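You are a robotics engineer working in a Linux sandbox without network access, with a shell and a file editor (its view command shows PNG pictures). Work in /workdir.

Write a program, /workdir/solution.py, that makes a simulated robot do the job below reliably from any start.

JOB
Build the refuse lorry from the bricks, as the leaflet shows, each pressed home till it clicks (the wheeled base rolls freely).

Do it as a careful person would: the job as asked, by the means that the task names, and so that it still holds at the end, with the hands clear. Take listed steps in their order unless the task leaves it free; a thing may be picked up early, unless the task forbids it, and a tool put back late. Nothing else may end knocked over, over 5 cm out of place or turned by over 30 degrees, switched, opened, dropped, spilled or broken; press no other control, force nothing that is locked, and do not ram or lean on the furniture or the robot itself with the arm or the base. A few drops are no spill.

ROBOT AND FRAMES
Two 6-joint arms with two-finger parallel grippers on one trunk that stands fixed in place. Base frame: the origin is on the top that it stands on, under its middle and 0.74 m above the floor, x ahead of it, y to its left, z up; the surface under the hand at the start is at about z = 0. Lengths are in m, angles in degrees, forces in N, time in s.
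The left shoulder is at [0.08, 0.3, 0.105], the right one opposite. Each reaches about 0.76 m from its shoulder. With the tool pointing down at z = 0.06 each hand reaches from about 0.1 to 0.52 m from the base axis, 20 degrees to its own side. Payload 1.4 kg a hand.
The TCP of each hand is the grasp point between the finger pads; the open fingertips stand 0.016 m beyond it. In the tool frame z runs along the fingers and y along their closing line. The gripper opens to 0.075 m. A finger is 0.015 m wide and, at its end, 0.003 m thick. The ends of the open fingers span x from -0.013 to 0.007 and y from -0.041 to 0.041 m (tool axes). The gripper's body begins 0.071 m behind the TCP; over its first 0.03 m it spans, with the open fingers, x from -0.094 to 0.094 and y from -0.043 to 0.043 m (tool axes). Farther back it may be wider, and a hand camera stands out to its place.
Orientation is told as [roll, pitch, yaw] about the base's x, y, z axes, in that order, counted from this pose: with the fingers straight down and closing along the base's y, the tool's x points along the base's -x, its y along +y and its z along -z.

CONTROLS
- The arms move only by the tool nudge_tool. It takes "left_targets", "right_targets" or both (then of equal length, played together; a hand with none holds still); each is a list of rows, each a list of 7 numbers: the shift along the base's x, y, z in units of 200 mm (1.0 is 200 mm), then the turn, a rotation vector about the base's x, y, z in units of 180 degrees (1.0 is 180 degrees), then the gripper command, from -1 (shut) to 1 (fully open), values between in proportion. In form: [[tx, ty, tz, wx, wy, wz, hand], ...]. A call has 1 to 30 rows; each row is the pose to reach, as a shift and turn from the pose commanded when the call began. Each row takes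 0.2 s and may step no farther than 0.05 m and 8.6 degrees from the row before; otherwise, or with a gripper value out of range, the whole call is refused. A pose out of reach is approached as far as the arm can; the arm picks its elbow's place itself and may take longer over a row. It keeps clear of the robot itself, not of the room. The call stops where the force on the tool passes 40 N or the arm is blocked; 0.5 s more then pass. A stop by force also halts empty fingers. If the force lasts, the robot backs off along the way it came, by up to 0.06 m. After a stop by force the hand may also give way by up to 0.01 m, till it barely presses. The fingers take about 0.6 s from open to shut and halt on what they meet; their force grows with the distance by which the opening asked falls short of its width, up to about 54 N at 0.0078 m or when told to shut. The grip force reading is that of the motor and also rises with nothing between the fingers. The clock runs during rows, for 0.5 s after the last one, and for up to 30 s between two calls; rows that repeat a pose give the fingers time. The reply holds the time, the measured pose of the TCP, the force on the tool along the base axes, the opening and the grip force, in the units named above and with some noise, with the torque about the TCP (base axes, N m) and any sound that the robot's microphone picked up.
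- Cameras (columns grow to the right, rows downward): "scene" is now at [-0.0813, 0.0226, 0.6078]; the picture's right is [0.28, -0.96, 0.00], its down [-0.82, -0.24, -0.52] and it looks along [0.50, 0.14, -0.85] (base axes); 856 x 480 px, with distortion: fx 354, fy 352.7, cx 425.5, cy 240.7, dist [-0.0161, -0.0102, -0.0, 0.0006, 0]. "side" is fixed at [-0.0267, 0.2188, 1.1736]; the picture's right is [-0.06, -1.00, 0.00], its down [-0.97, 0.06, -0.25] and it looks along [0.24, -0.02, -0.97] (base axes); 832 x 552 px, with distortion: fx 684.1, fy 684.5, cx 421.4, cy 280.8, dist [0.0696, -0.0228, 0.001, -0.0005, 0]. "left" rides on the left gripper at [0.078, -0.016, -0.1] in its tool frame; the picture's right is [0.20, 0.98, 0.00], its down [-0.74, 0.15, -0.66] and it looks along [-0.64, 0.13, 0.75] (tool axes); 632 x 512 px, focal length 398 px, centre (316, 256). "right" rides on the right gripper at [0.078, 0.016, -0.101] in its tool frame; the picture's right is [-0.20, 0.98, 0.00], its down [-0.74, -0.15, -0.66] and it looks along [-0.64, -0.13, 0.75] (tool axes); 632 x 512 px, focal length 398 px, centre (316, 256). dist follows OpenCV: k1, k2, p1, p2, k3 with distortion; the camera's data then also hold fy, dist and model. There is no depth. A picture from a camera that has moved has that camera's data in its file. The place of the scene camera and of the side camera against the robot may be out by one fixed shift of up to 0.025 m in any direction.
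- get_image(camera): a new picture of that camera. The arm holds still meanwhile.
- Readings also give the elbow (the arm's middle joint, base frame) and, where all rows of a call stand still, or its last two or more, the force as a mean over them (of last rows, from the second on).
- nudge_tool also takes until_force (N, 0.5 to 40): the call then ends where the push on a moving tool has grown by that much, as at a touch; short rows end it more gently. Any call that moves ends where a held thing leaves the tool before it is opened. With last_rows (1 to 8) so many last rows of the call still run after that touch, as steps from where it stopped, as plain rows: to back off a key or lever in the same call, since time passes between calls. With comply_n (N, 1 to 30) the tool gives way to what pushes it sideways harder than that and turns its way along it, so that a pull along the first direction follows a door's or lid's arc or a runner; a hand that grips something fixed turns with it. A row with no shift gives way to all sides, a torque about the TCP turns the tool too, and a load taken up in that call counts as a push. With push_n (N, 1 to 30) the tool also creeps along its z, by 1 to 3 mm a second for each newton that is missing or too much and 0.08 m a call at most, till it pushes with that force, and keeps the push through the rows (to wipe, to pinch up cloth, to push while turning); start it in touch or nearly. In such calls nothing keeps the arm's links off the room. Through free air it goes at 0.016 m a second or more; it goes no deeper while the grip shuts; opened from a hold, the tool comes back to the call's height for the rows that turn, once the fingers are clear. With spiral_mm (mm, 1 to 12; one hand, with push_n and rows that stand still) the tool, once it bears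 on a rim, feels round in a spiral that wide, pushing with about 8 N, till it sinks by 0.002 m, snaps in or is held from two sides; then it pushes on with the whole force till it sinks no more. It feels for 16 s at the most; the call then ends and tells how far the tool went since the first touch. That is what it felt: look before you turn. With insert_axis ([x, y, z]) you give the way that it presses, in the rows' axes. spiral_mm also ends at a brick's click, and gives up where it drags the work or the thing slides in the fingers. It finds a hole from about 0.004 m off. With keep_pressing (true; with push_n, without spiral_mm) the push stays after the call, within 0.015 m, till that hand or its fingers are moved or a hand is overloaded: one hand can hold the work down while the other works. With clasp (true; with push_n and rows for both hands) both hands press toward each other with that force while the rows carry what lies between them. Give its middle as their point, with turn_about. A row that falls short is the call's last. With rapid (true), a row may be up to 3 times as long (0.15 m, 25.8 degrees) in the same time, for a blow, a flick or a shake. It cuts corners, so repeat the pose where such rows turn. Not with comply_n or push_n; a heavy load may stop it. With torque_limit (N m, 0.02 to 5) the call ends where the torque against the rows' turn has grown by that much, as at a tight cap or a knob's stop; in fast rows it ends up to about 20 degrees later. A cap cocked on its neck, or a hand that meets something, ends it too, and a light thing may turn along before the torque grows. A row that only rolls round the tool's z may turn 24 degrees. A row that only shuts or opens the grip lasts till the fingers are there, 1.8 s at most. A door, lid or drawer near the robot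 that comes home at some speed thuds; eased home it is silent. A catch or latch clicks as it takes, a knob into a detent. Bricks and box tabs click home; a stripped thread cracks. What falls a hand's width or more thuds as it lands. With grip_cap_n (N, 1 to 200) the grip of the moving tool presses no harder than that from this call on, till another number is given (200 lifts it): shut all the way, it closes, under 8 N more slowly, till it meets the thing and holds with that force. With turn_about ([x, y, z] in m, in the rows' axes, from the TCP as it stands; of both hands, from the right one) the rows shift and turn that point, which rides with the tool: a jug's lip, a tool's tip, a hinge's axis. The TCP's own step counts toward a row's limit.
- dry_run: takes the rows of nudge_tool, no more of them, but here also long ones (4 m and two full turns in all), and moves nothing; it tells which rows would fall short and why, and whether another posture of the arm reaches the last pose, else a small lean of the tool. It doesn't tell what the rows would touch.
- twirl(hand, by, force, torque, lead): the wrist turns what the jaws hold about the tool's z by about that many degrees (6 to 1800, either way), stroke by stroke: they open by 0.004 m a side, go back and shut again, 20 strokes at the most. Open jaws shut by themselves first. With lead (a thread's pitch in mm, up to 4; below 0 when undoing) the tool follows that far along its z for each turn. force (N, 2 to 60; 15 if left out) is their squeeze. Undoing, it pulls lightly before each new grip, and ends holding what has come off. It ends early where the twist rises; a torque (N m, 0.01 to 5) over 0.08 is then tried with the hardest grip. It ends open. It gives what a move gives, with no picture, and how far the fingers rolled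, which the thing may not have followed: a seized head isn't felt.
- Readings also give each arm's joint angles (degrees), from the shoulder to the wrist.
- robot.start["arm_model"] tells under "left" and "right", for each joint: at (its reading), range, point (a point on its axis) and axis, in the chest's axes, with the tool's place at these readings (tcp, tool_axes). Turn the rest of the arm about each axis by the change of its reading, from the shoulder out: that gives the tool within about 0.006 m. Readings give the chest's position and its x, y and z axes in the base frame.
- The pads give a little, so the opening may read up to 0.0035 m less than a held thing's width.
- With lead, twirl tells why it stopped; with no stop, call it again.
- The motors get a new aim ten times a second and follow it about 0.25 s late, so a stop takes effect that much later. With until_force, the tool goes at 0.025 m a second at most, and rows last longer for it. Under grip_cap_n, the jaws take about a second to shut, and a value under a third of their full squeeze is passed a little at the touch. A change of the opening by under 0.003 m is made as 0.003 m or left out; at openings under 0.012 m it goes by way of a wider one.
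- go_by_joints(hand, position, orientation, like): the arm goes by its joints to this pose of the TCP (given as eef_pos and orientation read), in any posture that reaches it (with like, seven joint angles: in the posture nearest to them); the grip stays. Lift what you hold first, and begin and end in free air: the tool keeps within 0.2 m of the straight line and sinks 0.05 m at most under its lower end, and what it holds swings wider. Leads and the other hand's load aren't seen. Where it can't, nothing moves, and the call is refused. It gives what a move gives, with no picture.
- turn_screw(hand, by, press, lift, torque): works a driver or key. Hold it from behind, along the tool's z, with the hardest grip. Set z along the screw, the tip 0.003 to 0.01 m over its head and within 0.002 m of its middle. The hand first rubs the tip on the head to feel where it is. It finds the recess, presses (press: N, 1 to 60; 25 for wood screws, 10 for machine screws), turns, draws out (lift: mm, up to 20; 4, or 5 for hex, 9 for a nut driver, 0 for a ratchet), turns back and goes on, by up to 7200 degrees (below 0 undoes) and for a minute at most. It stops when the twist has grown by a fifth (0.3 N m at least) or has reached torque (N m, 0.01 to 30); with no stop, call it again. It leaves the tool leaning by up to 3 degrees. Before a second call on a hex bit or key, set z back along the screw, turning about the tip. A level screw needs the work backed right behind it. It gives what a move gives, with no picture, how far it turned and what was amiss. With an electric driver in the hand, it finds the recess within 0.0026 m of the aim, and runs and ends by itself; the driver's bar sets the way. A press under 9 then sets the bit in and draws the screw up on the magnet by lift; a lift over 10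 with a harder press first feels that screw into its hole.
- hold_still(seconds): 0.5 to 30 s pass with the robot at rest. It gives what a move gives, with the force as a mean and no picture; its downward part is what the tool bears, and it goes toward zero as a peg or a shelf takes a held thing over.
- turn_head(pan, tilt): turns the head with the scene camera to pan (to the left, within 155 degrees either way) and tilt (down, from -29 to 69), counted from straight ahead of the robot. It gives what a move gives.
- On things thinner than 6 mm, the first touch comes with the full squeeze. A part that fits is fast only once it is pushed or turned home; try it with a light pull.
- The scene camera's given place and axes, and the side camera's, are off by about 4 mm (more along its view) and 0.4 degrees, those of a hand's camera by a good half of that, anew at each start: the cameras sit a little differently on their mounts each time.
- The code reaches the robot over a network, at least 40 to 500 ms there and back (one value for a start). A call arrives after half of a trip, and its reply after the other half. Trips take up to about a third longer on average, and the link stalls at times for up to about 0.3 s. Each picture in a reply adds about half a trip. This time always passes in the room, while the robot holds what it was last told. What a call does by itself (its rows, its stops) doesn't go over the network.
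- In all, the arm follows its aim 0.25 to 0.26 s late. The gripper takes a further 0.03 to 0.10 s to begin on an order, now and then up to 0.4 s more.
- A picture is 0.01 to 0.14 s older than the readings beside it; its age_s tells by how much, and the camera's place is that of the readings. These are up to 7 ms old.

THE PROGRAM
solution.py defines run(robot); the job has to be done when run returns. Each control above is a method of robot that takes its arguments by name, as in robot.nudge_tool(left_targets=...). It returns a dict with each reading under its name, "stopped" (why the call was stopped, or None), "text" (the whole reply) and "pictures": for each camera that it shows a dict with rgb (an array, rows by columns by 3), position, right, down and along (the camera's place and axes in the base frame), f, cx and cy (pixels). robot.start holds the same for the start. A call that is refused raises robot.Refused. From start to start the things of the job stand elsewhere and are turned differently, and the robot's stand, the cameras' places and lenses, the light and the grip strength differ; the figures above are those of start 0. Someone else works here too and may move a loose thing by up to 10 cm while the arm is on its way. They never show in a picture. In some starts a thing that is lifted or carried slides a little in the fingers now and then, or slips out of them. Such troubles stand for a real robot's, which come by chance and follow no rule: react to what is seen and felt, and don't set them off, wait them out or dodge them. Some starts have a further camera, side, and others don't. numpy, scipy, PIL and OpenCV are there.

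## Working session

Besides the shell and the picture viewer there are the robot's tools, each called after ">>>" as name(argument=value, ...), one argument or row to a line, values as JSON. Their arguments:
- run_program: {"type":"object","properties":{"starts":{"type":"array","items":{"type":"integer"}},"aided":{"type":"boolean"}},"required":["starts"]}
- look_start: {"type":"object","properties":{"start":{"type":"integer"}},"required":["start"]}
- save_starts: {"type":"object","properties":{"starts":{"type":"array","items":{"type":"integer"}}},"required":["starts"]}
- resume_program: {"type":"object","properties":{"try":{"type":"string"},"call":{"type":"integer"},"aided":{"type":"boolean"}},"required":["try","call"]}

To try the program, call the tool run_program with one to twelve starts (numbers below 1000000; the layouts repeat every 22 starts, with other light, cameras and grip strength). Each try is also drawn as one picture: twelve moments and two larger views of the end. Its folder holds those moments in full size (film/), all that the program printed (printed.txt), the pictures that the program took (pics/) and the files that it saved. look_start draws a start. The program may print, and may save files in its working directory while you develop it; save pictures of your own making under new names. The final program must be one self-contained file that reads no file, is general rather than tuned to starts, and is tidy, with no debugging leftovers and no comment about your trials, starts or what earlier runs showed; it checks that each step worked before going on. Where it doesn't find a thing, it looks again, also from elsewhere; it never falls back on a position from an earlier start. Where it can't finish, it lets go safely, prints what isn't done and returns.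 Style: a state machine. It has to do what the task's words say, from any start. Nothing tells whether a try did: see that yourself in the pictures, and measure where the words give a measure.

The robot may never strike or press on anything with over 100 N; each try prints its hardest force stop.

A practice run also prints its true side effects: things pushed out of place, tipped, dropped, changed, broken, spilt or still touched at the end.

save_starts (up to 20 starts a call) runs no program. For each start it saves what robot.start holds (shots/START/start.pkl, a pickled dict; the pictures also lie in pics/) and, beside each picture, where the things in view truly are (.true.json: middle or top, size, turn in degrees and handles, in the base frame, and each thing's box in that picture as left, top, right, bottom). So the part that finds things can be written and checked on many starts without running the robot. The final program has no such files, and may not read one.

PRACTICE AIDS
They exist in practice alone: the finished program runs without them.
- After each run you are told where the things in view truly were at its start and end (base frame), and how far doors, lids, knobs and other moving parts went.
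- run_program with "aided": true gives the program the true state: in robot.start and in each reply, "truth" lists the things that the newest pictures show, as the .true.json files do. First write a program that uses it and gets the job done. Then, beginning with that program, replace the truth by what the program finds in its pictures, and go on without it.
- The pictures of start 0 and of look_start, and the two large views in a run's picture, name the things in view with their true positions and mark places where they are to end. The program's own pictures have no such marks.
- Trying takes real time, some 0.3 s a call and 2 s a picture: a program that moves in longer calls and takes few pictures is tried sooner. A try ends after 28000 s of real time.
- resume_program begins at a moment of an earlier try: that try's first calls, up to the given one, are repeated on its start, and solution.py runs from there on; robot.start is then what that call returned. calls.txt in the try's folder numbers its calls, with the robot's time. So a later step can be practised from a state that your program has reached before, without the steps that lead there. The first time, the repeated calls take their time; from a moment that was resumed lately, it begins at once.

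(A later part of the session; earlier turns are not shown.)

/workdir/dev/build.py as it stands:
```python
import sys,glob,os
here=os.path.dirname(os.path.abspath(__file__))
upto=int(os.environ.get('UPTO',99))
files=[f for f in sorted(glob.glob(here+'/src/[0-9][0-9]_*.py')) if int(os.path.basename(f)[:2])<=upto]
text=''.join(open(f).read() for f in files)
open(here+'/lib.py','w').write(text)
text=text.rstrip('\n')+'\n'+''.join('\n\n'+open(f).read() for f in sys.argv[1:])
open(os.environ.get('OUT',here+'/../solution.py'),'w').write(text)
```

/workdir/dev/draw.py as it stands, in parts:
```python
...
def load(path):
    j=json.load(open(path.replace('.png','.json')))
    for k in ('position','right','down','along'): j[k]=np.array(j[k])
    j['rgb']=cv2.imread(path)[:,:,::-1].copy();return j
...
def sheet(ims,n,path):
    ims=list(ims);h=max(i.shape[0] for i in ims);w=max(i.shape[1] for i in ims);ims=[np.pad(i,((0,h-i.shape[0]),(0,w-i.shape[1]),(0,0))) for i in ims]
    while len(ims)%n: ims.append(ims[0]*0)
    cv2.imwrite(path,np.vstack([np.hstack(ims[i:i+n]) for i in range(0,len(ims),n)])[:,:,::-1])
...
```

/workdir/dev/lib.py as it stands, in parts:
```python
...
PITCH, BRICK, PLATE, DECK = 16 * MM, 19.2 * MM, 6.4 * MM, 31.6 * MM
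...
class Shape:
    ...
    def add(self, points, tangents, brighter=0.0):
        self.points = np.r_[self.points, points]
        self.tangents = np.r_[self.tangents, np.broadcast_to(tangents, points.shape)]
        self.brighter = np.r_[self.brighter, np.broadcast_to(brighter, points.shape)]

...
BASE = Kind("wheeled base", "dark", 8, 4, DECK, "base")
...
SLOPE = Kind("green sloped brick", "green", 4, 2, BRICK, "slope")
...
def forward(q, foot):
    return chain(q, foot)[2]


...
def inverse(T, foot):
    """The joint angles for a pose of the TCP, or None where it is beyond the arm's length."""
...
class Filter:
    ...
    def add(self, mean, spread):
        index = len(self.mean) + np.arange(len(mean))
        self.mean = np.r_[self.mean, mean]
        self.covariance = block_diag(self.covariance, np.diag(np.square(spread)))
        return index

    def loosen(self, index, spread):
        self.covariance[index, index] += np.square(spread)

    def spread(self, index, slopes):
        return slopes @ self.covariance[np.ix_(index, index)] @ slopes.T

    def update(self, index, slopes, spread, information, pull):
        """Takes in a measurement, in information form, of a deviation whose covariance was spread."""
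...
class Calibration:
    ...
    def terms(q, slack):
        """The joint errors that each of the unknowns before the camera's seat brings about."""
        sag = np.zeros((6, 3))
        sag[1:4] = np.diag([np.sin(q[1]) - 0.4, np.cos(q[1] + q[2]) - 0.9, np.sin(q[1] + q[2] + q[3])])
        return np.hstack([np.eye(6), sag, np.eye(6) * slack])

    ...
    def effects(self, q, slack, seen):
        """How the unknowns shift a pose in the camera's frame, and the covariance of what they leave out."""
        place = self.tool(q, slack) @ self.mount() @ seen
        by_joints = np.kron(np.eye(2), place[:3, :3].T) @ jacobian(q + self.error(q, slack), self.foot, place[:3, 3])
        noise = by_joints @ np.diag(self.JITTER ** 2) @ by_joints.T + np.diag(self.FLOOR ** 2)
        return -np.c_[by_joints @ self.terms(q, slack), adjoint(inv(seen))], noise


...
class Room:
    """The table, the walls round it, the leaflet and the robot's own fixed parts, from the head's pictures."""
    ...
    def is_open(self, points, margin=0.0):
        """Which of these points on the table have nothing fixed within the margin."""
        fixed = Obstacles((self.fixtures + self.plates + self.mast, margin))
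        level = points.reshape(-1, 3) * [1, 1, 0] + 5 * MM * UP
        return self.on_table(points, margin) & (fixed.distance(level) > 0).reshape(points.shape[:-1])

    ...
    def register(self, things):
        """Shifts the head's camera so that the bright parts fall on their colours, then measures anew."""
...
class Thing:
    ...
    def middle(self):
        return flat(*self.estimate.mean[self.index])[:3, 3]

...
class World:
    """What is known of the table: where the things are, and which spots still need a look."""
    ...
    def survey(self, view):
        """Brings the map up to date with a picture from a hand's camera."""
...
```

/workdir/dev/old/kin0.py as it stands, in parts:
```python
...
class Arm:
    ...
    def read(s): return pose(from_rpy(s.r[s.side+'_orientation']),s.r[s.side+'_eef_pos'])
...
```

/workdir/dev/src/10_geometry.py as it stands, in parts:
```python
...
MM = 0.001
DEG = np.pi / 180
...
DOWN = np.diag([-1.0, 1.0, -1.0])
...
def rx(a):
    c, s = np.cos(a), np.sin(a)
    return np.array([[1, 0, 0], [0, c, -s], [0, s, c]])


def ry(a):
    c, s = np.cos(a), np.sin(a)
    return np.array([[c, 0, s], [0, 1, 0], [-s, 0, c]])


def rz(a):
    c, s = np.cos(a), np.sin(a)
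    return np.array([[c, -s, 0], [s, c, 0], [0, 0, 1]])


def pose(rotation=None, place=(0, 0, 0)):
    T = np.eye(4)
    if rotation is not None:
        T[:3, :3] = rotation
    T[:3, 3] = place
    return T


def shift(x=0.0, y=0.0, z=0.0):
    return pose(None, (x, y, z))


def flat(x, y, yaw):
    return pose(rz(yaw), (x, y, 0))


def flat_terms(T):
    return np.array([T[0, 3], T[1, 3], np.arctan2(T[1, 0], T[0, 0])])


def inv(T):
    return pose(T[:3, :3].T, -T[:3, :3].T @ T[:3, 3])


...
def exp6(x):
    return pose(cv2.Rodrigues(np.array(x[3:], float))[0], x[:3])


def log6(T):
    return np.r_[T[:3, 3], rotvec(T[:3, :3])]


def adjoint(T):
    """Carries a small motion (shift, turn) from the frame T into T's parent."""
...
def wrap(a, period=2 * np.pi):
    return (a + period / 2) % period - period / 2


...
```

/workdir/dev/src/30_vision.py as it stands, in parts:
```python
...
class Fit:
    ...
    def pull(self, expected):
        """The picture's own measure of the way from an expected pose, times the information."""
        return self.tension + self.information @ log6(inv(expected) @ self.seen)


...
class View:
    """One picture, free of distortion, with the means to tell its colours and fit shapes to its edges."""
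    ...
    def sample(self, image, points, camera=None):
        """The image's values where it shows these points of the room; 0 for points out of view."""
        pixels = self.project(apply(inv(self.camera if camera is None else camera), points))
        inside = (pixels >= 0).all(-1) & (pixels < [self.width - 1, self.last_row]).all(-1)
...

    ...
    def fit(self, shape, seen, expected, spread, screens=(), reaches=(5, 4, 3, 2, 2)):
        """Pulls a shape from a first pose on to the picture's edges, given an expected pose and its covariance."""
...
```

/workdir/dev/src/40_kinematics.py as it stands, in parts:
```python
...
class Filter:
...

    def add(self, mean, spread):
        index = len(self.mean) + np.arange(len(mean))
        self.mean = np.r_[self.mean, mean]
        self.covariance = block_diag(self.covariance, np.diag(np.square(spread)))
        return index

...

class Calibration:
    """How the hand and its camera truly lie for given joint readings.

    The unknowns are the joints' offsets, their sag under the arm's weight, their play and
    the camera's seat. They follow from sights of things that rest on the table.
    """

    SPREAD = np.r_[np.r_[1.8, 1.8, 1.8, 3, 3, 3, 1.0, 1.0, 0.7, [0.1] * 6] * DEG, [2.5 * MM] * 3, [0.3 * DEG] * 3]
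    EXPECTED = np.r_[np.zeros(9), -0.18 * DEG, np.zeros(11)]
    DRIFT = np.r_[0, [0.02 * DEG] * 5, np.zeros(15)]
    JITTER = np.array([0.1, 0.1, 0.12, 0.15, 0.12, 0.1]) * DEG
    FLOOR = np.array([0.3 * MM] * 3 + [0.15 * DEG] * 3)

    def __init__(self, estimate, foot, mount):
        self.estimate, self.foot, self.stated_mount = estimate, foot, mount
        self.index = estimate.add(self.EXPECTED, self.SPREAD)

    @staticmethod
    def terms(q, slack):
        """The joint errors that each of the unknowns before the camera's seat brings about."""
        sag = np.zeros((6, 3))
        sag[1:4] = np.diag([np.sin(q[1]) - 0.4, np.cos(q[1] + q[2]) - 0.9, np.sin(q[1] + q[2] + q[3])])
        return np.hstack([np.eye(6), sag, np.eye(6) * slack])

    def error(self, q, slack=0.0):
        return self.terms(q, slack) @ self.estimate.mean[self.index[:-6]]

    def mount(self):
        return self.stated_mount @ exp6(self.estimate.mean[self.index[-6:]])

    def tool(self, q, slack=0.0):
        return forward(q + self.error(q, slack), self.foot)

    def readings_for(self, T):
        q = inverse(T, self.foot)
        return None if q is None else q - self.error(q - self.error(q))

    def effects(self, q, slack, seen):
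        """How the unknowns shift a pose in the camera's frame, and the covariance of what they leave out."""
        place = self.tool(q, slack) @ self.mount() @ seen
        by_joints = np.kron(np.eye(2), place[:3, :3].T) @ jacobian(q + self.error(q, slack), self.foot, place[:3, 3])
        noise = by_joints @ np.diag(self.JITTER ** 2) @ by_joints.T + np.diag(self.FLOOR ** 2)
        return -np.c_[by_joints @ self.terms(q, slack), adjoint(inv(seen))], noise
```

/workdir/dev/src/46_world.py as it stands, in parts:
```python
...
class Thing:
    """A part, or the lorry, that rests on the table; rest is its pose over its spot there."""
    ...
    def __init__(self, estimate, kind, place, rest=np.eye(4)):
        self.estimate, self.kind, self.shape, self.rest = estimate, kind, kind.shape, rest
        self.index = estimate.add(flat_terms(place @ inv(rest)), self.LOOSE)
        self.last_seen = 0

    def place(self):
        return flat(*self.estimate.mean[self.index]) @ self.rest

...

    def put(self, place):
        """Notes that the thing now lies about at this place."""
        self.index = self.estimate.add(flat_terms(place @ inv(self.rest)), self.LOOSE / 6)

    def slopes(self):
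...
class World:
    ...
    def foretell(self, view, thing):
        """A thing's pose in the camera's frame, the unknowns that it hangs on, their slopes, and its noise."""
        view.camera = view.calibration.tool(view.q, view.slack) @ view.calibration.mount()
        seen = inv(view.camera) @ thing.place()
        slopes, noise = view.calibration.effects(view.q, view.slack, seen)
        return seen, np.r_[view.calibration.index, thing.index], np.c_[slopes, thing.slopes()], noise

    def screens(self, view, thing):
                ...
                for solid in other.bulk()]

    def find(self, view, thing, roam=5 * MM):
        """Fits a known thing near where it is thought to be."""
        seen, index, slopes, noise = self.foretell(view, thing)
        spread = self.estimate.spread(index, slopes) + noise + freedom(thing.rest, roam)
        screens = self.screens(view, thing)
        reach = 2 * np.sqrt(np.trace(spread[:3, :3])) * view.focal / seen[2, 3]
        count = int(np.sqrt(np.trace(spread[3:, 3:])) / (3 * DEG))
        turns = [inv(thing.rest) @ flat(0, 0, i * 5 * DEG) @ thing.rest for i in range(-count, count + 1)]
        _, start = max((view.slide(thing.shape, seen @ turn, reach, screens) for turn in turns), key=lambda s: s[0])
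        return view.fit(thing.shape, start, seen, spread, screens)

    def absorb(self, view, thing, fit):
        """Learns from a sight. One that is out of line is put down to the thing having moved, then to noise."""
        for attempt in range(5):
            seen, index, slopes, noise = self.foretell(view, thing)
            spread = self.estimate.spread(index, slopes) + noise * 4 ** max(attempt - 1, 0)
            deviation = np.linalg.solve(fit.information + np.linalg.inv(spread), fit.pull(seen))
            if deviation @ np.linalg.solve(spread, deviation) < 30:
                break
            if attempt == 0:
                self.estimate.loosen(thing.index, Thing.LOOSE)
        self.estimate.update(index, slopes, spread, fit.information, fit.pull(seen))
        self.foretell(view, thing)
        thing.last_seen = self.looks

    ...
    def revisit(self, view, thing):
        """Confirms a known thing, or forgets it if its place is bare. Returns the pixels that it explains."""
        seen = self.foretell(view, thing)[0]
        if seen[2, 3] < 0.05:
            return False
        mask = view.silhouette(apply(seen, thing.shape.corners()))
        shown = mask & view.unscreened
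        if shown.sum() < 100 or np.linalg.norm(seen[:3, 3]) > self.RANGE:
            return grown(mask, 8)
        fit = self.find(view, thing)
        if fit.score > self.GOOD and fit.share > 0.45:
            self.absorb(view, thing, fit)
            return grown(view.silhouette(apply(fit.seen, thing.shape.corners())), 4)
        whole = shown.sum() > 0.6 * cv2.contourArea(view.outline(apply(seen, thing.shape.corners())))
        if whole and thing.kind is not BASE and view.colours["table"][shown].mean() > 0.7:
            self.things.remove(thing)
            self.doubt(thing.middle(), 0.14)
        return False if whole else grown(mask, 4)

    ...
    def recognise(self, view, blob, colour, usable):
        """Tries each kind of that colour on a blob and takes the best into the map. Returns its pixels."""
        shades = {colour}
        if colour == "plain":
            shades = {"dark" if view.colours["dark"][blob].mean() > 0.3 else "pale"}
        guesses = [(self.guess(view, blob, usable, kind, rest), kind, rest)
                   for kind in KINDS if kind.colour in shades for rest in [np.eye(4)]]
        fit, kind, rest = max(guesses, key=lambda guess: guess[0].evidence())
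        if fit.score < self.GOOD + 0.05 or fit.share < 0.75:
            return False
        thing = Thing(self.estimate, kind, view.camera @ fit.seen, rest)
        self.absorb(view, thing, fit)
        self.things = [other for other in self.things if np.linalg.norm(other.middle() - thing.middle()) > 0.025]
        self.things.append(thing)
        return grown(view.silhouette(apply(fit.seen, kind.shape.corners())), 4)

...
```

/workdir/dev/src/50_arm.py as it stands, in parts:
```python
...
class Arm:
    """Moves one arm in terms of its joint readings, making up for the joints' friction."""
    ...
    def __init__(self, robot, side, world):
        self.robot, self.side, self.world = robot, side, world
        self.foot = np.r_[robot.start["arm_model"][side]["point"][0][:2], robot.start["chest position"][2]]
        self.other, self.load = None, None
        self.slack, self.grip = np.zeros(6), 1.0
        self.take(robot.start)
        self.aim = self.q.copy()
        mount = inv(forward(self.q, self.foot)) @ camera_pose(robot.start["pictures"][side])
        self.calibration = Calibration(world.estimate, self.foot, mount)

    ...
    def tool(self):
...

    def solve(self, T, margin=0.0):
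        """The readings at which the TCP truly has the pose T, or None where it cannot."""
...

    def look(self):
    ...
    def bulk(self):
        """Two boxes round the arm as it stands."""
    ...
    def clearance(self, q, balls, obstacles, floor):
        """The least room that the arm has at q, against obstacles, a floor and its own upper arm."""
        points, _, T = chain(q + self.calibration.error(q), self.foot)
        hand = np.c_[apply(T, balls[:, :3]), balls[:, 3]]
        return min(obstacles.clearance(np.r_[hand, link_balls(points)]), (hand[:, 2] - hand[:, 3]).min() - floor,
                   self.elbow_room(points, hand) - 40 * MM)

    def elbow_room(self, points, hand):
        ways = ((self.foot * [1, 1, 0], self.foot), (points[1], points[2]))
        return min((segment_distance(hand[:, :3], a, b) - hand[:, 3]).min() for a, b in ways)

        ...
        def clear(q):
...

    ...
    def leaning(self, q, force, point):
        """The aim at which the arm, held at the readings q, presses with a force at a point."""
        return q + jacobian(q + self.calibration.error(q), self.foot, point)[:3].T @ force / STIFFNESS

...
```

```bash
cd /workdir; cat > dev/replay.py <<'EOF'
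import sys,os;sys.path.insert(0,os.path.dirname(__file__));from draw import *
import time,re
def rebuild(path,verbose=False):
    D=pickle.load(open(path+'/log.pkl','rb'))
    class Rb: start=D['start']
    w=World();L,R=Arm(Rb,'left',w),Arm(Rb,'right',w);L.other,R.other=R,L;A=dict(left=L,right=R)
    w.room=Room([View(p) for p in D['heads']],[L.foot,R.foot]);w.unseen=1.0*w.room.is_open(w.cells,8*MM);views=[]
    for side,q,slack,rgb in D['log']:
        a=A[side];T=forward(q,a.foot)@a.calibration.stated_mount;p=dict(D['start']['pictures'][side]);p.update(rgb=rgb,position=T[:3,3],right=T[:3,0],down=T[:3,1],along=T[:3,2])
        class R2:
            def get_image(self,camera): return {'pictures':{camera:p}}
        a.robot=R2();a.slack=slack;v=a.look();n=set(w.things);w.survey(v);views.append(v)
        if verbose: print(side,q/DEG,'+',[t.kind.name for t in w.things if t not in n],'-',[t.kind.name for t in n if t not in w.things])
    w.room.register(w.things)
    return w,L,R,views
def truth(s):
    T=json.load(open(f'shots/{s%22}/pics/000_scene.true.json'))['things'];return T
COL=dict(green=(0,140,50),orange=(240,120,0),blue=(0,60,220),yellow=(230,200,0),dark=(30,30,30),pale=(255,255,255))
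def plan_picture(w,k=420,extra=()):
    X,Y=np.meshgrid(np.arange(0.85,-0.2,-1/k),np.arange(0.95,-0.8,-1/k),indexing='ij');P=np.dstack([X,Y,0*X]);im=np.zeros(X.shape+(3,),np.uint8)
    for v in w.room.views:
        x=np.dstack([v.sample(v.rgb[...,c],P) for c in range(3)]);im=np.where(x.sum(2,keepdims=True)>0,x,im).astype(np.uint8)
    px=lambda p:(np.c_[(0.95-p[:,1])*k,(0.85-p[:,0])*k]).astype(np.int32)
    for s in w.room.fixtures+w.room.plates: cv2.polylines(im,[cv2.convexHull(px(s.corners))],True,(255,0,0),1)
    for t in w.things:
        for s in t.bulk(): cv2.polylines(im,[cv2.convexHull(px(s.corners))],True,(255,0,255),1)
    return im
if __name__=='__main__':
    ims=[]
    for path in sys.argv[1:]:
        w,L,R,views=rebuild(path);s=int(re.search(r'start(\d+)',path)[1]);E=[]
        for t in truth(s):
            x=min(w.things,key=lambda x:np.linalg.norm(x.middle()[:2]-t['centre'][:2]));e=(x.middle()[:2]-t['centre'][:2])/MM;E.append(np.linalg.norm(e))
            if E[-1]>6: print('  ',t['name'],x.kind.name,e)
        print(path,len(w.things),'err',np.mean(E).round(1),np.max(E).round(1))
        for a in(L,R): print('  ',w.estimate.mean[a.calibration.index[:15]]/DEG,w.estimate.mean[a.calibration.index[15:18]]/MM)
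        ims.append(plan_picture(w))
    sheet(ims,2,'dev/t.png')
EOF
python3 dev/replay.py runs/024_start0 runs/024_start1 runs/024_start12
```

```text
   dark grey wheeled base wheeled base [ -3.38 -13.33]
   green two-by-four brick green 2x4 brick [-15.94  -0.33]
   green two-by-four brick green 2x4 brick [-8.11  1.55]
   black two-by-four building plate black plate [-6.32 -2.58]
   black two-by-four building plate black plate [ 5.6  15.11]
   orange two-by-four brick orange 2x4 brick [-9.6  -1.25]
   white two-by-four building plate white plate [-12.3   -0.69]
   white two-by-four building plate white plate [-16.81   2.17]
   green two-by-four brick green 2x4 brick [-16.28   2.64]
   green two-by-four brick green 2x4 brick [-12.93   3.98]
   green two-by-four sloped brick green sloped brick [-8.39  3.41]
   green two-by-four brick green 2x4 brick [-11.81  -2.69]
   orange one-by-four brick orange 1x4 brick [-15.24   3.66]
   orange one-by-four brick orange 1x4 brick [-13.96  -0.22]
   white one-by-four window frame window frame [-14.37   0.25]
   grey two-by-four building tile grey tile [-10.18   3.03]
runs/024_start0 21 err 12.9 16.9
   [ 1.89 -0.04  0.84  2.06 -3.56  0.28  0.47  0.03 -0.57 -0.19 -0.03  0.03 -0.01 -0.03 -0.03] [ 2.4  -0.68 -3.32]
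   [ 4.14 -1.12  0.56 -2.71 -1.19  0.04  0.16  0.02  0.01 -0.17 -0.09  0.    0.03 -0.   -0.  ] [1.36 0.66 1.82]
   green two-by-four sloped brick green sloped brick [ 3.41 -9.59]
runs/024_start1 21 err 3.6 10.2
   [-0.45 -0.01  0.38 -0.91  1.44  2.06  0.15  0.1  -0.12 -0.15  0.04  0.04 -0.04 -0.1   0.04] [-0.64  2.82  1.  ]
   [ 1.42 -0.69 -0.45 -1.3  -1.23  3.79  0.62 -0.01 -0.07 -0.18 -0.02 -0.02  0.    0.    0.01] [-0.86  0.23 -0.16]
   dark grey wheeled base wheeled base [ -4.05 -15.27]
   green two-by-four brick green 2x4 brick [11.46 -5.38]
   green two-by-four brick green 2x4 brick [-27.63 -19.68]
   black two-by-four building plate black plate [ -8.85 -23.86]
   black two-by-four building plate black plate [-25.83  -8.12]
   orange two-by-four brick orange 2x4 brick [  7.23 -20.45]
   white two-by-four building plate white plate [12.77  0.4 ]
   white two-by-four building plate white plate [  7.37 -12.67]
   green two-by-four brick green 2x4 brick [30.95 -9.02]
   green two-by-four brick green 2x4 brick [ 26.73 -18.34]
   green two-by-four sloped brick green sloped brick [-21.42 -20.2 ]
   green two-by-four brick green 2x4 brick [-13.95 -14.19]
   orange one-by-four brick orange 1x4 brick [ 13.12 -25.57]
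   orange one-by-four brick orange 1x4 brick [ 18.93 -19.39]
   white one-by-four window frame window frame [ 14.86 -10.94]
   grey two-by-four building tile grey tile [ 17.87 -31.24]
runs/024_start12 21 err 24.3 36.0
   [-3.56 -0.22 -0.74 -5.19 -0.25  0.89 -0.   -0.03 -0.11 -0.1  -0.01 -0.09 -0.05 -0.11  0.01] [-0.68 -0.56 -1.13]
   [-4.18  0.77  0.46  3.04  1.12 -2.35 -0.42  0.22 -0.3  -0.18 -0.2  -0.05 -0.07 -0.12 -0.08] [-0.35  0.82  0.94]
```

View /workdir/dev/t.png

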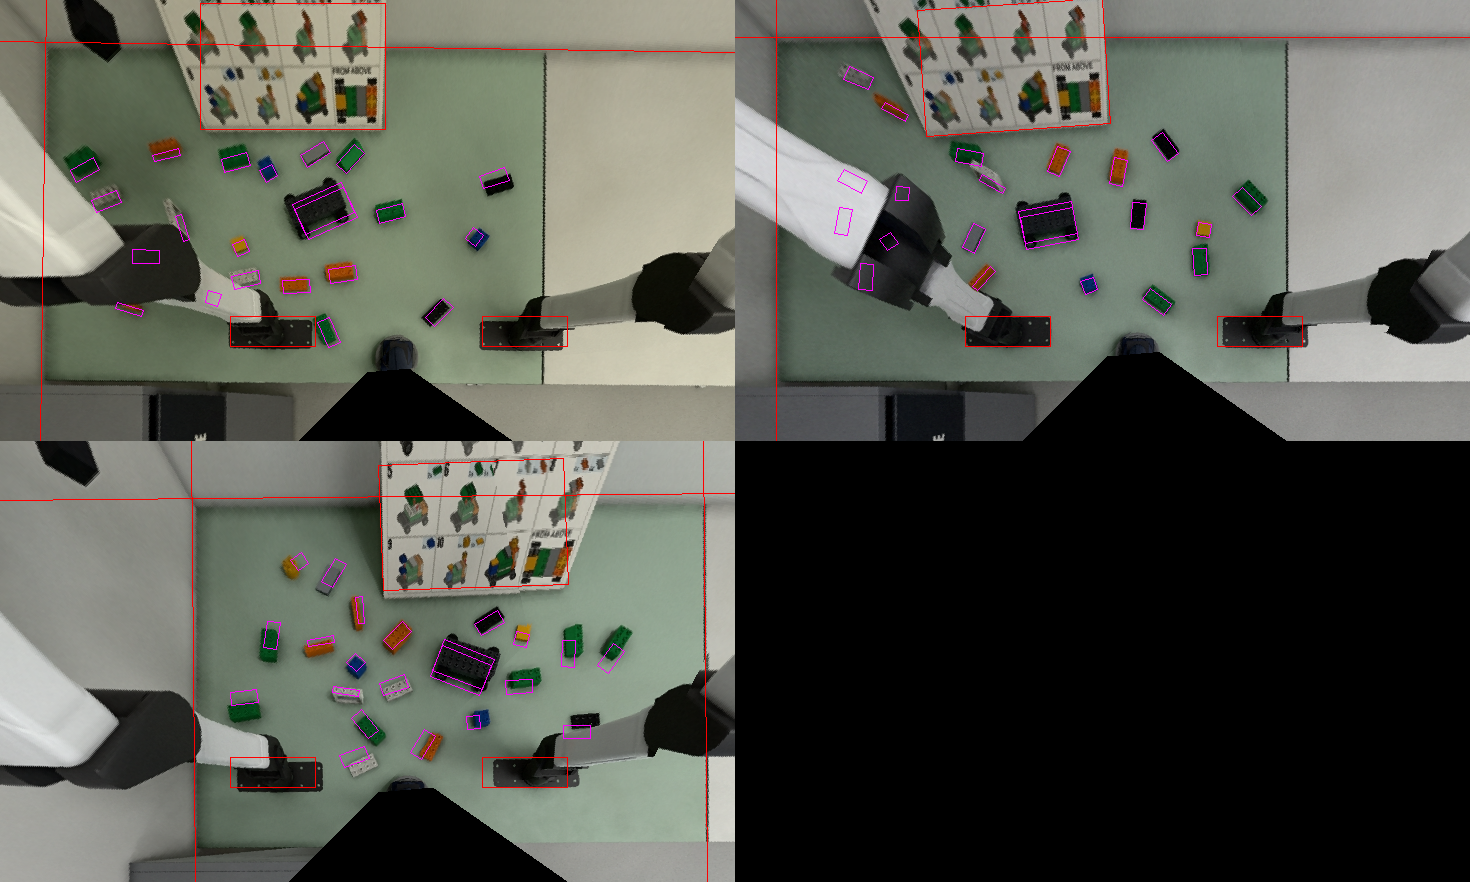

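```bash
cd /workdir; python3 - <<'EOF'
p='/workdir/dev/src/46_world.py';s=open(p).read()
s=s.replace("""        self.index = estimate.add(flat_terms(place @ inv(rest)), self.LOOSE)
        self.last_seen = 0
""","""        self.last_seen = 0
        self.put(place, self.LOOSE)
""")
s=s.replace('''    def put(self, place):
        """Notes that the thing now lies about at this place."""
        self.index = self.estimate.add(flat_terms(place @ inv(self.rest)), self.LOOSE / 6)
''','''    def put(self, place, spread):
        """Notes that the thing now lies about at this place."""
        self.anchor = flat_terms(place @ inv(self.rest))
        self.index = self.estimate.add(self.anchor, spread)
''')
s=s.replace("""        return seen, np.r_[view.calibration.index""","""        # The swing's slope is taken at a fixed point, or the filter would think it can tell the swing's offset.
        lever = thing.anchor - view.calibration.foot
        slopes[:, 0] = thing.slopes() @ [lever[1], -lever[0], -1]
        return seen, np.r_[view.calibration.index""")
s=s.replace("self.estimate.loosen(thing.index, Thing.LOOSE)","thing.put(view.camera @ fit.seen, Thing.LOOSE)")
open(p,'w').write(s)
EOF
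python3 dev/build.py dev/exp_stock.py; sed -i 's/if E\[-1\]>6/if E[-1]>60/' dev/replay.py; python3 dev/replay.py runs/024_start0 runs/024_start1 runs/024_start12
cat > /tmp/b8.py <<'EOF'
import sys;sys.path.insert(0,'dev');from replay import *
o=World.absorb
def absorb(self,view,thing,fit):
    seen,index,slopes,noise=self.foretell(view,thing);sp=self.estimate.spread(index,slopes)+noise
    d=np.linalg.solve(fit.information+np.linalg.inv(sp),fit.pull(seen));chi=d@np.linalg.solve(sp,d)
    o(self,view,thing,fit)
    if chi>12: print('   ',thing.kind.name,round(fit.score,2),round(fit.share,2),'chi',round(chi),d[:3]/MM,d[3:]/DEG,self.estimate.mean[[0,21]]/DEG,np.sqrt(self.estimate.covariance[[0,21],[0,21]])/DEG)
World.absorb=absorb
rebuild(sys.argv[1],True)
EOF
python3 /tmp/b8.py runs/024_start12
```

```text
runs/024_start0 21 err 13.2 18.0
   [ 2.02 -0.08  0.89  2.06 -3.56  0.29  0.5   0.03 -0.55 -0.2  -0.03  0.03 -0.01 -0.03 -0.03] [ 2.43 -0.63 -3.22]
   [ 4.09 -1.05  0.49 -2.71 -1.18  0.22  0.15  0.02  0.01 -0.17 -0.09  0.    0.03 -0.   -0.  ] [1.29 0.66 1.77]
runs/024_start1 21 err 3.7 10.2
   [-0.46 -0.01  0.37 -0.91  1.44  2.06  0.15  0.1  -0.13 -0.15  0.04  0.04 -0.04 -0.1   0.04] [-0.66  2.79  1.04]
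   [ 1.41 -0.7  -0.44 -1.29 -1.23  3.78  0.62 -0.01 -0.07 -0.18 -0.02 -0.02  0.    0.    0.01] [-0.88  0.24 -0.16]
runs/024_start12 21 err 24.5 36.3
   [-3.59 -0.17 -0.79 -5.2  -0.24  0.92 -0.05 -0.04 -0.11 -0.11 -0.01 -0.09 -0.05 -0.1   0.01] [-0.69 -0.56 -1.24]
   [-4.25  0.72  0.59  2.97  1.15 -2.31 -0.41  0.23 -0.28 -0.17 -0.2  -0.05 -0.06 -0.12 -0.08] [-0.25  1.05  0.72]
left [-15.27   5.34   3.74 -13.4   -0.07  -0.75] + ['green 2x4 brick', 'orange 1x4 brick', 'orange 2x4 brick', 'blue 2x2 brick'] - []
left [-48.6   -4.61  12.4  -13.26  -9.52 -86.66] + ['green 2x4 brick', 'white plate', 'white plate'] - []
left [-17.75  -4.85  12.62 -13.72  -9.77 -86.47] + ['orange 1x4 brick', 'grey tile'] - []
left [ 18.02  -4.73  12.41 -12.77   9.99  87.03] + ['green 2x4 brick'] - []
right [-63.71  -3.95  12.17 -13.29  -9.91 -86.52] + ['black plate'] - []
right [ 18.65   4.44   6.07 -12.61  10.84 -33.08] + ['green 2x4 brick', 'wheeled base', 'black plate'] - []
right [ -3.64   3.91   6.65 -13.4  -10.7   32.79] + ['green 2x4 brick', 'green sloped brick'] - []
    white plate 0.76 1.0 chi 16 [18.61 35.16  1.14] [-0.11 -0.15  0.33] [-2.66 -3.61] [0.65 0.47]
right [ 64.01   4.67   4.87 -12.78  10.59 -33.26] + ['orange plate', 'blue 2x2 brick', 'white plate'] - ['white plate']
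right [ 78.47  -5.65  13.36 -13.62   9.71  86.73] + [] - []
right [-57.46  -3.94  11.87 -12.66   9.33  87.66] + [] - []
right [-12.52  23.33 -16.87 -26.83   9.91  88.19] + [] - []
right [-28.67  23.6  -17.39 -26.52   9.23  88.16] + [] - []
right [-93.52  -3.71  12.32 -12.57 -10.77 -87.29] + [] - []
right [-48.     4.05   6.51 -13.26 -10.58  33.06] + [] - []
right [ 40.11  17.57 -12.29 -15.8  -11.71  35.45] + [] - []
right [-32.78  23.85 -18.49 -26.14  -9.03 -87.58] + [] - []
right [-21.38  54.71 -64.1  -18.73  13.19 -38.99] + [] - []
left [-42.39  -4.15  12.63 -13.2    9.91  86.66] + ['window frame'] - []
left [  2.34  23.78 -17.57 -26.13   9.45  89.35] + [] - []
left [ -7.98  34.87 -34.5  -18.76  12.5  -37.29] + ['yellow round brick'] - []
left [ 15.08  19.04 -16.54 -14.32   0.05   0.04] + [] - []
left [-12.43  -4.92  12.3  -13.01  10.01  86.97] + [] - []
left [-63.4   -5.07  14.09 -13.32  -9.65 -86.78] + [] - []
left [  7.75  34.41 -33.72 -19.03  12.48 -37.46] + [] - []
right [-11.92   4.53   6.2  -12.89  10.66 -33.01] + ['yellow tile'] - []
```

```bash
cd /workdir; cat > /tmp/b9.py <<'EOF'
import sys;sys.path.insert(0,'dev');from replay import *
from scipy.optimize import least_squares
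o=World.absorb;S=[]
def absorb(self,view,thing,fit):
    o(self,view,thing,fit);S.append((view,thing,fit))
World.absorb=absorb
for path in sys.argv[1:]:
    S.clear();w,L,R,_=rebuild(path);s=int(re.search(r'start(\d+)',path)[1]);T=truth(s)
    for a in(L,R):
        rows=[]
        for v,th,f in S:
            if v.calibration is not a.calibration: continue
            t=min(T,key=lambda t:np.linalg.norm(th.middle()[:2]-t['centre'][:2]))
            if np.linalg.norm(th.middle()[:2]-t['centre'][:2])>0.04 or th.kind is SLOPE: continue
            y=flat_terms(th.place())[2];P=flat(*t['centre'][:2],y+wrap(t['yaw']*DEG-y,np.pi))
            z=f.seen@exp6(np.linalg.solve(f.information+1e-6*np.eye(6),f.tension))
            C=np.linalg.inv(f.information)+a.calibration.effects(v.q,v.slack,z)[1]+np.diag([.3*MM]*3+[.3*DEG]*3)**2
            rows.append((v,z,P,np.linalg.inv(np.linalg.cholesky(C))))
        c=a.calibration
        def res(x,extra,raw=False):
            out=[]
            for v,z,P,Wt in rows:
                place=exp6(x[21:27]*extra)@forward(v.q+c.terms(v.q,v.slack)@x[:15],a.foot)@c.stated_mount@exp6(x[15:21])@z
                out.append(np.r_[(place-P)[:3,3]/MM,log6(inv(P)@place)[3:]/DEG] if raw else Wt@log6(inv(P)@place))
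            return np.array(out) if raw else np.r_[np.concatenate(out),(x[:21]-c.EXPECTED)/c.SPREAD,x[21:]/0.02]
        for extra in (np.zeros(6),np.r_[1,1,1,0,0,0]):
            r=least_squares(res,np.zeros(27),args=(extra,),x_scale=0.01);print(path,a.side,len(rows),'chi/n',round(2*r.cost/len(rows)/6,2),r.x[:9]/DEG,r.x[15:18]/MM,r.x[18:21]/DEG,r.x[21:24]/MM,'rms',res(r.x,extra,True).std(0))
EOF
python3 /tmp/b9.py runs/024_start0 runs/024_start1 runs/024_start12
```

```text
runs/024_start0 left 23 chi/n 13.65 [ 0.88  0.54 -0.55  2.16 -3.03  0.52  0.15 -0.08  0.43] [ 4.08 -3.06 -2.62] [ 0.32 -0.19 -0.32] [0. 0. 0.] rms [3.86 7.19 1.99 0.71 0.8  0.69]
runs/024_start0 left 23 chi/n 3.75 [ 0.98 -0.89  0.48  3.33 -3.54  0.37  0.98 -0.   -0.03] [ 3.09 -0.74 -2.86] [ 0.11  0.13 -0.01] [13.38  5.7  -6.25] rms [2.22 4.37 1.47 0.44 0.58 0.36]
runs/024_start0 right 3 chi/n 3.69 [ 2.7  -1.02  0.53 -2.56 -1.18  0.46  0.14  0.01  0.05] [ 0.93 -0.11  0.92] [ 0.03 -0.02 -0.06] [0. 0. 0.] rms [1.15 4.38 1.86 0.5  0.07 0.07]
runs/024_start0 right 3 chi/n 0.29 [ 0.54 -0.2  -0.65 -2.23 -0.97  2.91  0.01 -0.01  0.01] [-0.2  -0.11 -0.03] [ 0.01  0.01 -0.03] [-13.52   4.09  -2.76] rms [0.27 0.32 1.06 0.27 0.13 0.07]
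runs/024_start1 left 24 chi/n 0.43 [-0.28 -0.32  1.23 -1.33  1.56  2.22  0.37  0.11 -0.34] [-1.26  4.2  -0.27] [ 0.2  -0.04 -0.02] [0. 0. 0.] rms [1.05 1.3  1.5  0.55 0.4  0.38]
runs/024_start1 left 24 chi/n 0.33 [-0.42 -0.14  0.22 -0.54  1.47  2.35  0.21  0.03 -0.05] [-0.93  3.46 -0.05] [0.2  0.04 0.03] [-0.86  1.69 -2.76] rms [0.87 1.22 1.46 0.5  0.41 0.39]
runs/024_start1 right 2 chi/n 0.45 [ 1.52 -0.9  -0.24 -1.16 -0.97  3.16  0.67 -0.   -0.06] [-1.29 -0.66 -1.35] [-0.05  0.05  0.05] [0. 0. 0.] rms [0.   0.49 0.4  0.33 0.06 0.07]
runs/024_start1 right 2 chi/n 0.31 [ 1.15 -0.38 -0.69 -1.65 -1.15  3.59  0.42 -0.02 -0.23] [-0.06  0.16 -0.58] [-0.03  0.04 -0.01] [-6.71  2.95 -0.02] rms [0.27 0.27 0.27 0.27 0.16 0.01]
runs/024_start12 left 20 chi/n 9.17 [-1.28 -3.52 -0.84 -0.61 -0.76  2.46  2.03  0.23 -2.41] [  1.68 -11.9   14.09] [0.33 0.51 0.34] [0. 0. 0.] rms [2.59 6.69 1.97 0.72 0.81 0.63]
runs/024_start12 left 20 chi/n 0.31 [ 0.15  0.13 -2.03 -4.32 -0.27  1.04  0.06 -0.04 -0.25] [-0.07 -0.74 -1.35] [0.23 0.04 0.02] [-26.27  -1.08  -4.15] rms [0.58 0.71 0.99 0.57 0.23 0.36]
runs/024_start12 right 20 chi/n 9.29 [-0.59  2.54 -3.32  4.18  1.45 -2.67 -2.17  0.89 -2.15] [-0.86 -2.63  4.76] [ 0.02 -0.24 -0.13] [0. 0. 0.] rms [2.68 6.1  2.17 0.71 0.49 0.97]
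runs/024_start12 right 20 chi/n 0.59 [-0.23  0.5   0.52  3.39  1.25 -2.24 -0.31  0.2  -0.44] [-0.21  1.54  0.99] [-0.09  0.05  0.09] [17.17 -0.87 -1.86] rms [0.85 0.75 2.02 0.53 0.34 0.33]
```

```bash
cd /workdir; python3 - <<'EOF'
import re
s=open('/tmp/b9.py').read()
a=s.index("        def res(")
s=s[:a]+'''        def tool(q,slack,x,mode):
            if mode=='out': return shift(*x[21:24])@forward(q+c.terms(q,slack)@x[:15],a.foot)
            q=inverse(shift(*x[21:24])@forward(q,a.foot),a.foot);return forward(q+c.terms(q,slack)@x[:15],a.foot)
        def res(x,mode,raw=False):
            out=[]
            for v,z,P,Wt in rows:
                place=tool(v.q,v.slack,x,mode)@c.stated_mount@exp6(x[15:21])@z
                out.append(np.r_[(place-P)[:3,3]/MM,log6(inv(P)@place)[3:]/DEG] if raw else Wt@log6(inv(P)@place))
            return np.array(out) if raw else np.r_[np.concatenate(out),(x[:21]-c.EXPECTED)/c.SPREAD,x[21:]/0.02]
        st=pickle.load(open(path+'/log.pkl','rb'))['start'];q0=inverse(pose(rz(st[a.side+'_orientation'][2]*DEG)@ry(st[a.side+'_orientation'][1]*DEG)@rx(st[a.side+'_orientation'][0]*DEG)@DOWN,st[a.side+'_eef_pos']),a.foot)
        print(q0/DEG,st[a.side+'_joint angles'])
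        for mode in ('out','in'):
            r=least_squares(res,np.zeros(24),args=(mode,),x_scale=0.01,loss='soft_l1');print(path[-7:],a.side,mode,len(rows),'chi',round(2*r.cost/len(rows)/6,2),r.x[:9]/DEG,r.x[15:18]/MM,r.x[21:24]/MM,'at start',(tool(q0,0,r.x,mode)-forward(q0,a.foot))[:3,3]/MM)
        if path[-2:]=='t0' and a is L: print(res(r.x,mode,True)[:,:3].T.round(0))
'''
open('/tmp/b9.py','w').write(s)
EOF
python3 /tmp/b9.py runs/024_start0 runs/024_start1 runs/024_start12
```

```text
[ -0.57  25.34 -14.82  -9.83  -0.61   0.77] [0.6, 25.3, 0.0, 75.3, 80.1, 89.4, 0.8]
_start0 left out 23 chi 1.23 [ 1.12 -0.29  0.6   2.51 -3.45  0.29  0.62  0.02 -0.36] [ 2.61 -0.   -3.74] [12.46  2.56 -3.23] at start [-0.2  -1.16 -1.06]
_start0 left in 23 chi 1.25 [ 1.09 -0.47  0.48  2.75 -3.48  0.33  0.6   0.   -0.41] [ 2.62  0.22 -3.8 ] [13.19  3.08 -4.78] at start [ 0.02 -0.84 -1.06]
[[ -1.  -0.   7.   1.   0.  -0.  -1.   0.   1.  -0.  -0.   7.   0.  -0.  -1.  -0.   7.   4.   2.  -1.  -0.   0.  -0.]
 [ -0.   1. -14.   0.  -0.   2.   1.   1.  -0.   0.   0. -13.   0.   0.   0.   1. -13.  -1.   0.   0.   0.   1.   1.]
 [  1.  -1.   1.  -0.  -0.  -1.  -0.   1.   0.   0.   0.   0.   0.  -0.   1.  -2.  -0.  -6.   1.  -0.  -1.   1.   1.]]
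[  0.47  25.28 -16.39  -8.41   0.71  -0.77] [0.5, 25.4, 0.0, 73.5, 81.6, 89.3, 0.7]
_start0 right out 3 chi 0.26 [ 0.49 -0.17 -0.57 -2.33 -0.94  2.96  0.01 -0.01  0.  ] [-0.16 -0.05  0.02] [-13.63   4.    -2.31] at start [-1.66  2.1  -0.88]
_start0 right in 3 chi 0.27 [ 0.49 -0.14 -0.57 -2.22 -1.06  2.98  0.15 -0.01  0.  ] [-0.03 -0.06 -0.  ] [-13.07   4.32  -2.46] at start [-1.44  2.1  -1.15]
[ 62.43  22.19  -9.55 -12.71   0.49 -61.53] [-62.4, 22.2, 0.0, 80.5, 77.3, 90.5, -61.6]
_start1 left out 24 chi 0.29 [-0.43 -0.16  0.26 -0.56  1.45  2.34  0.2   0.01 -0.05] [-0.88  3.73 -0.2 ] [-0.84  1.73 -2.95] at start [-1.47  2.05 -2.2 ]
_start1 left in 24 chi 0.29 [-0.42 -0.16  0.26 -0.56  1.45  2.34  0.2   0.01 -0.04] [-0.89  3.73 -0.21] [-0.86  1.73 -2.97] at start [-1.48  2.06 -2.22]
[  0.49  25.73 -17.08  -7.76   0.61  -0.69] [0.5, 25.7, 0.0, 73.0, 82.2, 89.4, 0.7]
_start1 right out 2 chi 0.27 [ 1.14 -0.35 -0.67 -1.72 -1.14  3.64  0.42 -0.01 -0.23] [-0.04  0.14 -0.56] [-6.98  2.89  0.19] at start [2.72 3.79 3.3 ]
_start1 right in 2 chi 0.27 [ 1.16 -0.36 -0.64 -1.71 -1.19  3.63  0.44 -0.02 -0.23] [-0.05  0.16 -0.53] [-6.79  3.01  0.33] at start [2.74 3.8  3.36]
[ -0.54  25.08 -14.61 -10.19  -0.6    0.94] [0.5, 25.1, 0.0, 75.4, 79.8, 89.3, 0.9]
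start12 left out 20 chi 0.27 [ 0.16  0.11 -1.99 -4.35 -0.27  1.04  0.06 -0.02 -0.23] [-0.11 -0.68 -1.4 ] [-26.3   -1.11  -4.07] at start [-0.1  -1.94  0.47]
start12 left in 20 chi 0.3 [ 0.16 -0.36 -1.58 -4.14  0.05  0.98  0.33 -0.02 -0.36] [-0.06 -0.47 -1.65] [-23.57  -2.3   -5.24] at start [ 0.49 -2.37  0.57]
[  0.42  25.97 -16.39  -8.49   0.62  -0.82] [0.4, 26.0, 0.0, 73.5, 81.6, 89.4, 0.9]
start12 right out 20 chi 0.47 [-0.23  0.48  0.38  3.54  1.25 -2.24 -0.26  0.12 -0.41] [-0.18  1.5   1.34] [16.93 -0.83 -2.39] at start [ 0.98  3.12 -2.58]
start12 right in 20 chi 0.55 [-0.17  0.34  0.33  3.72  1.19 -2.3  -0.18  0.11 -0.51] [-0.27  1.19  1.37] [18.21 -0.87 -3.07] at start [ 1.72  3.25 -2.2 ]
```

```bash
cd /workdir
python3 - <<'EOF'
p='/workdir/dev/src/40_kinematics.py';s=open(p).read()
s=s.replace('''    def add(self, mean, spread):
        index = len(self.mean) + np.arange(len(mean))
        self.mean = np.r_[self.mean, mean]
        self.covariance = block_diag(self.covariance, np.diag(np.square(spread)))
''','''    def add(self, mean, covariance):
        index = len(self.mean) + np.arange(len(mean))
        self.mean = np.r_[self.mean, mean]
        self.covariance = block_diag(self.covariance, covariance)
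''')
s=s[:s.index('class Calibration:')]+'''class Calibration:
    """How the hand and its camera truly lie for given joint readings.

    The unknowns are the joints' offsets, their sag under the arm's weight and their play, a shift of
    the whole arm, and the camera's seat. They follow from sights of things that rest on the table.
    """

    JOINTS, SHIFT, SEAT = slice(0, 15), slice(15, 18), slice(18, 24)
    SPREAD = np.r_[np.r_[1.5, 1.5, 1.5, 3, 3, 3, 0.7, 0.5, 0.5, [0.1] * 6] * DEG, [2.5 * MM] * 6, [0.3 * DEG] * 3]
    EXPECTED = np.r_[np.zeros(9), -0.18 * DEG, np.zeros(14)]
    DRIFT = np.r_[0, [0.02 * DEG] * 5, np.zeros(18)]
    JITTER = np.array([0.1, 0.1, 0.12, 0.15, 0.12, 0.1]) * DEG
    FLOOR = np.array([0.3 * MM] * 3 + [0.15 * DEG] * 3)

    def __init__(self, estimate, foot, mount, first):
        self.estimate, self.stated_foot, self.stated_mount = estimate, foot, mount
        # The TCP itself is read nearly right in the first pose, which ties the shift to the joints' errors.
        tie = np.eye(len(self.SPREAD))
        tie[self.SHIFT, self.JOINTS] = -jacobian(first, foot, forward(first, foot)[:3, 3])[:3] @ self.terms(first, 0)
        self.index = estimate.add(self.EXPECTED, tie @ np.diag(self.SPREAD ** 2) @ tie.T)

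    @staticmethod
    def terms(q, slack):
        """The joint errors that each of the joints' unknowns brings about."""
        sag = np.zeros((6, 3))
        sag[1:4] = np.diag([np.sin(q[1]) - 0.4, np.cos(q[1] + q[2]) - 0.9, np.sin(q[1] + q[2] + q[3])])
        return np.hstack([np.eye(6), sag, np.eye(6) * slack])

    def error(self, q, slack=0.0):
        return self.terms(q, slack) @ self.estimate.mean[self.index[self.JOINTS]]

    def foot(self):
        return self.stated_foot + self.estimate.mean[self.index[self.SHIFT]]

    def mount(self):
        return self.stated_mount @ exp6(self.estimate.mean[self.index[self.SEAT]])

    def chain(self, q, slack=0.0):
        return chain(q + self.error(q, slack), self.foot())

    def tool(self, q, slack=0.0):
        return self.chain(q, slack)[2]

    def jacobian(self, q, point):
        return jacobian(q + self.error(q), self.foot(), point)

    def readings_for(self, T):
        q = inverse(T, self.foot())
        return None if q is None else q - self.error(q - self.error(q))

    def effects(self, q, slack, seen):
        """How the unknowns shift a pose in the camera's frame, and the covariance of what they leave out."""
        place = self.tool(q, slack) @ self.mount() @ seen
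        turn = np.kron(np.eye(2), place[:3, :3].T)
        by_joints = turn @ self.jacobian(q, place[:3, 3])
        noise = by_joints @ np.diag(self.JITTER ** 2) @ by_joints.T + np.diag(self.FLOOR ** 2)
        return -np.c_[by_joints @ self.terms(q, slack), turn[:, :3], adjoint(inv(seen))], noise
'''
open(p,'w').write(s)
p='/workdir/dev/src/46_world.py';s=open(p).read()
s=s.replace("self.index = self.estimate.add(self.anchor, spread)","self.index = self.estimate.add(self.anchor, np.diag(np.square(spread)))")
s=s.replace("lever = thing.anchor - view.calibration.foot\n","lever = thing.anchor - view.calibration.stated_foot\n")
s=s.replace('''        return view.fit(thing.shape, start, seen, spread, screens)

''','''        return view.fit(thing.shape, start, seen, spread, screens)

    def off_by_a_stud(self, view, shape, fit, screens=()):
        """Rows of studs look alike: tries the fits one stud away, and goes on while one is better."""
        loose = np.diag(np.square([3 * MM] * 3 + [1 * DEG] * 3))
        for _ in range(3):
            starts = [fit.seen @ shift(x * PITCH, y * PITCH) for x, y in ((1, 0), (-1, 0), (0, 1), (0, -1))]
            rival = max((view.fit(shape, start, start, loose, screens, (3, 2)) for start in starts), key=lambda f: f.score)
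            if rival.score <= fit.score:
                break
            fit = rival
        return fit

''')
s=s.replace('''        fit = self.find(view, thing)
        if fit.score > self.GOOD and fit.share''','''        fit = self.find(view, thing)
        if thing.kind is BASE and fit.share > 0.6:
            fit = self.off_by_a_stud(view, thing.shape, fit, self.screens(view, thing))
        if fit.score > self.GOOD and fit.share''')
s=s.replace('''        if fit.score < self.GOOD + 0.05 or''','''        if kind is BASE:
            fit = self.off_by_a_stud(view, kind.shape, fit)
        if fit.score < self.GOOD + 0.05 or''')
open(p,'w').write(s)
p='/workdir/dev/src/50_arm.py';s=open(p).read()
s=s.replace("Calibration(world.estimate, self.foot, mount)","Calibration(world.estimate, self.foot, mount, self.q)")
s=s.replace("points, _, T = chain(q + self.calibration.error(q), self.foot)","points, _, T = self.calibration.chain(q)")
s=s.replace("jacobian(q + self.calibration.error(q), self.foot, point)[:3]","self.calibration.jacobian(q, point)[:3]")
s=s.replace("ways = ((self.foot * [1, 1, 0], self.foot), (points[1], points[2]))","ways = ((points[0] * [1, 1, 0], points[0]), (points[1], points[2]))")
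open(p,'w').write(s)
EOF
sed -i 's/index\[15:18\]/index[15:21]/; s/if E\[-1\]>60/if E[-1]>6/' dev/replay.py
python3 dev/build.py dev/exp_stock.py;  python3 dev/replay.py runs/024_start0 runs/024_start1 runs/024_start12; sed -i 's/\[0,21\]/[0,24]/g' /tmp/b8.py;  python3 /tmp/b8.py runs/024_start0
```

```text
runs/024_start0 21 err 2.5 5.8
   [ 0.95 -0.18  0.85  2.29 -3.55  0.27  0.58  0.01 -0.29 -0.18 -0.03  0.03 -0.03 -0.04 -0.04] [13.67  4.41 -0.59  2.34 -0.92 -3.14]
   [ 0.41  0.34 -0.61 -2.99 -1.04  2.63 -0.19 -0.   -0.   -0.17 -0.09  0.01  0.03  0.    0.  ] [-15.74   3.14   1.4    0.34   0.03   1.18]
   white two-by-four building plate white plate [ 3.41 -5.82]
runs/024_start1 21 err 4.2 6.7
   [-0.61 -0.01  0.17 -0.69  1.44  2.07  0.14  0.03 -0.07 -0.15  0.04  0.04 -0.04 -0.1   0.04] [-0.86 -0.8  -0.83 -0.6   2.72  1.1 ]
   [ 0.56  0.07 -0.61 -2.34 -1.14  4.67  0.3  -0.01 -0.02 -0.18 -0.03 -0.01  0.    0.    0.01] [-12.03   3.13   1.53   0.06   1.17  -0.53]
runs/024_start12 21 err 1.0 2.7
   [ 0.02  0.06 -1.27 -4.98 -0.2   1.08 -0.14 -0.01 -0.13 -0.13 -0.02 -0.1  -0.03 -0.1   0.  ] [-26.21  -0.22  -1.19  -0.26  -0.42  -1.51]
   [-0.34  0.63  0.41  3.26  1.17 -2.33 -0.36  0.07 -0.2  -0.16 -0.22 -0.06 -0.09 -0.1  -0.06] [15.13 -1.03 -0.65 -0.41  0.78  1.44]
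left [ 48.47  -4.01  12.61 -13.5   10.09  86.61] + ['green 2x4 brick', 'yellow round brick', 'white plate'] - []
left [-26.49  -5.22  12.33 -12.95   8.98  86.71] + ['orange plate', 'wheeled base', 'grey tile'] - []
left [ 66.03  17.57 -12.17 -15.86  12.22 -35.51] + [] - []
left [  5.3   17.13 -12.81 -14.98  11.29 -35.21] + ['green 2x4 brick', 'orange 1x4 brick'] - []
left [-54.81  18.2  -11.69 -15.62  11.8  -35.77] + ['green sloped brick', 'green 2x4 brick'] - []
left [ 47.32  36.74 -31.27 -35.46   9.06  88.19] + ['green 2x4 brick'] - []
left [ 41.55  -5.06  12.68 -12.9   -9.77 -86.56] + ['yellow tile', 'window frame'] - []
left [-33.35  -4.69  12.66 -13.55 -10.22 -87.03] + ['orange 2x4 brick'] - []
left [-63.57  -5.74  13.02 -13.19  -9.76 -86.47] + ['green 2x4 brick'] - []
left [ -9.15  17.4  -11.75 -15.89  11.76 -35.49] + ['blue 2x2 brick'] - []
left [ 95.87  18.69 -13.53 -14.8   12.3  -35.77] + ['orange 1x4 brick'] - []
left [ 27.84  36.08 -30.21 -36.02  -9.5  -88.28] + [] - []
left [ 45.14  37.09 -40.29 -16.82   0.4    0.  ] + ['white plate'] - []
left [-37.49  53.6  -62.04 -20.79  13.41 -38.91] + [] - []
right [  3.33  -4.2   12.36 -13.14   9.82  87.07] + ['black plate'] - []
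right [  7.08  54.02 -63.87 -20.11 -13.26  39.1 ] + [] - []
right [  7.98  35.37 -32.61 -18.73 -12.53  37.63] + [] - []
right [ 63.2   -4.46  12.16 -13.09   9.7   86.98] + ['black plate'] - []
right [ 17.6   -4.92  12.8  -13.8    9.23  86.09] + ['blue 2x2 brick'] - []
```

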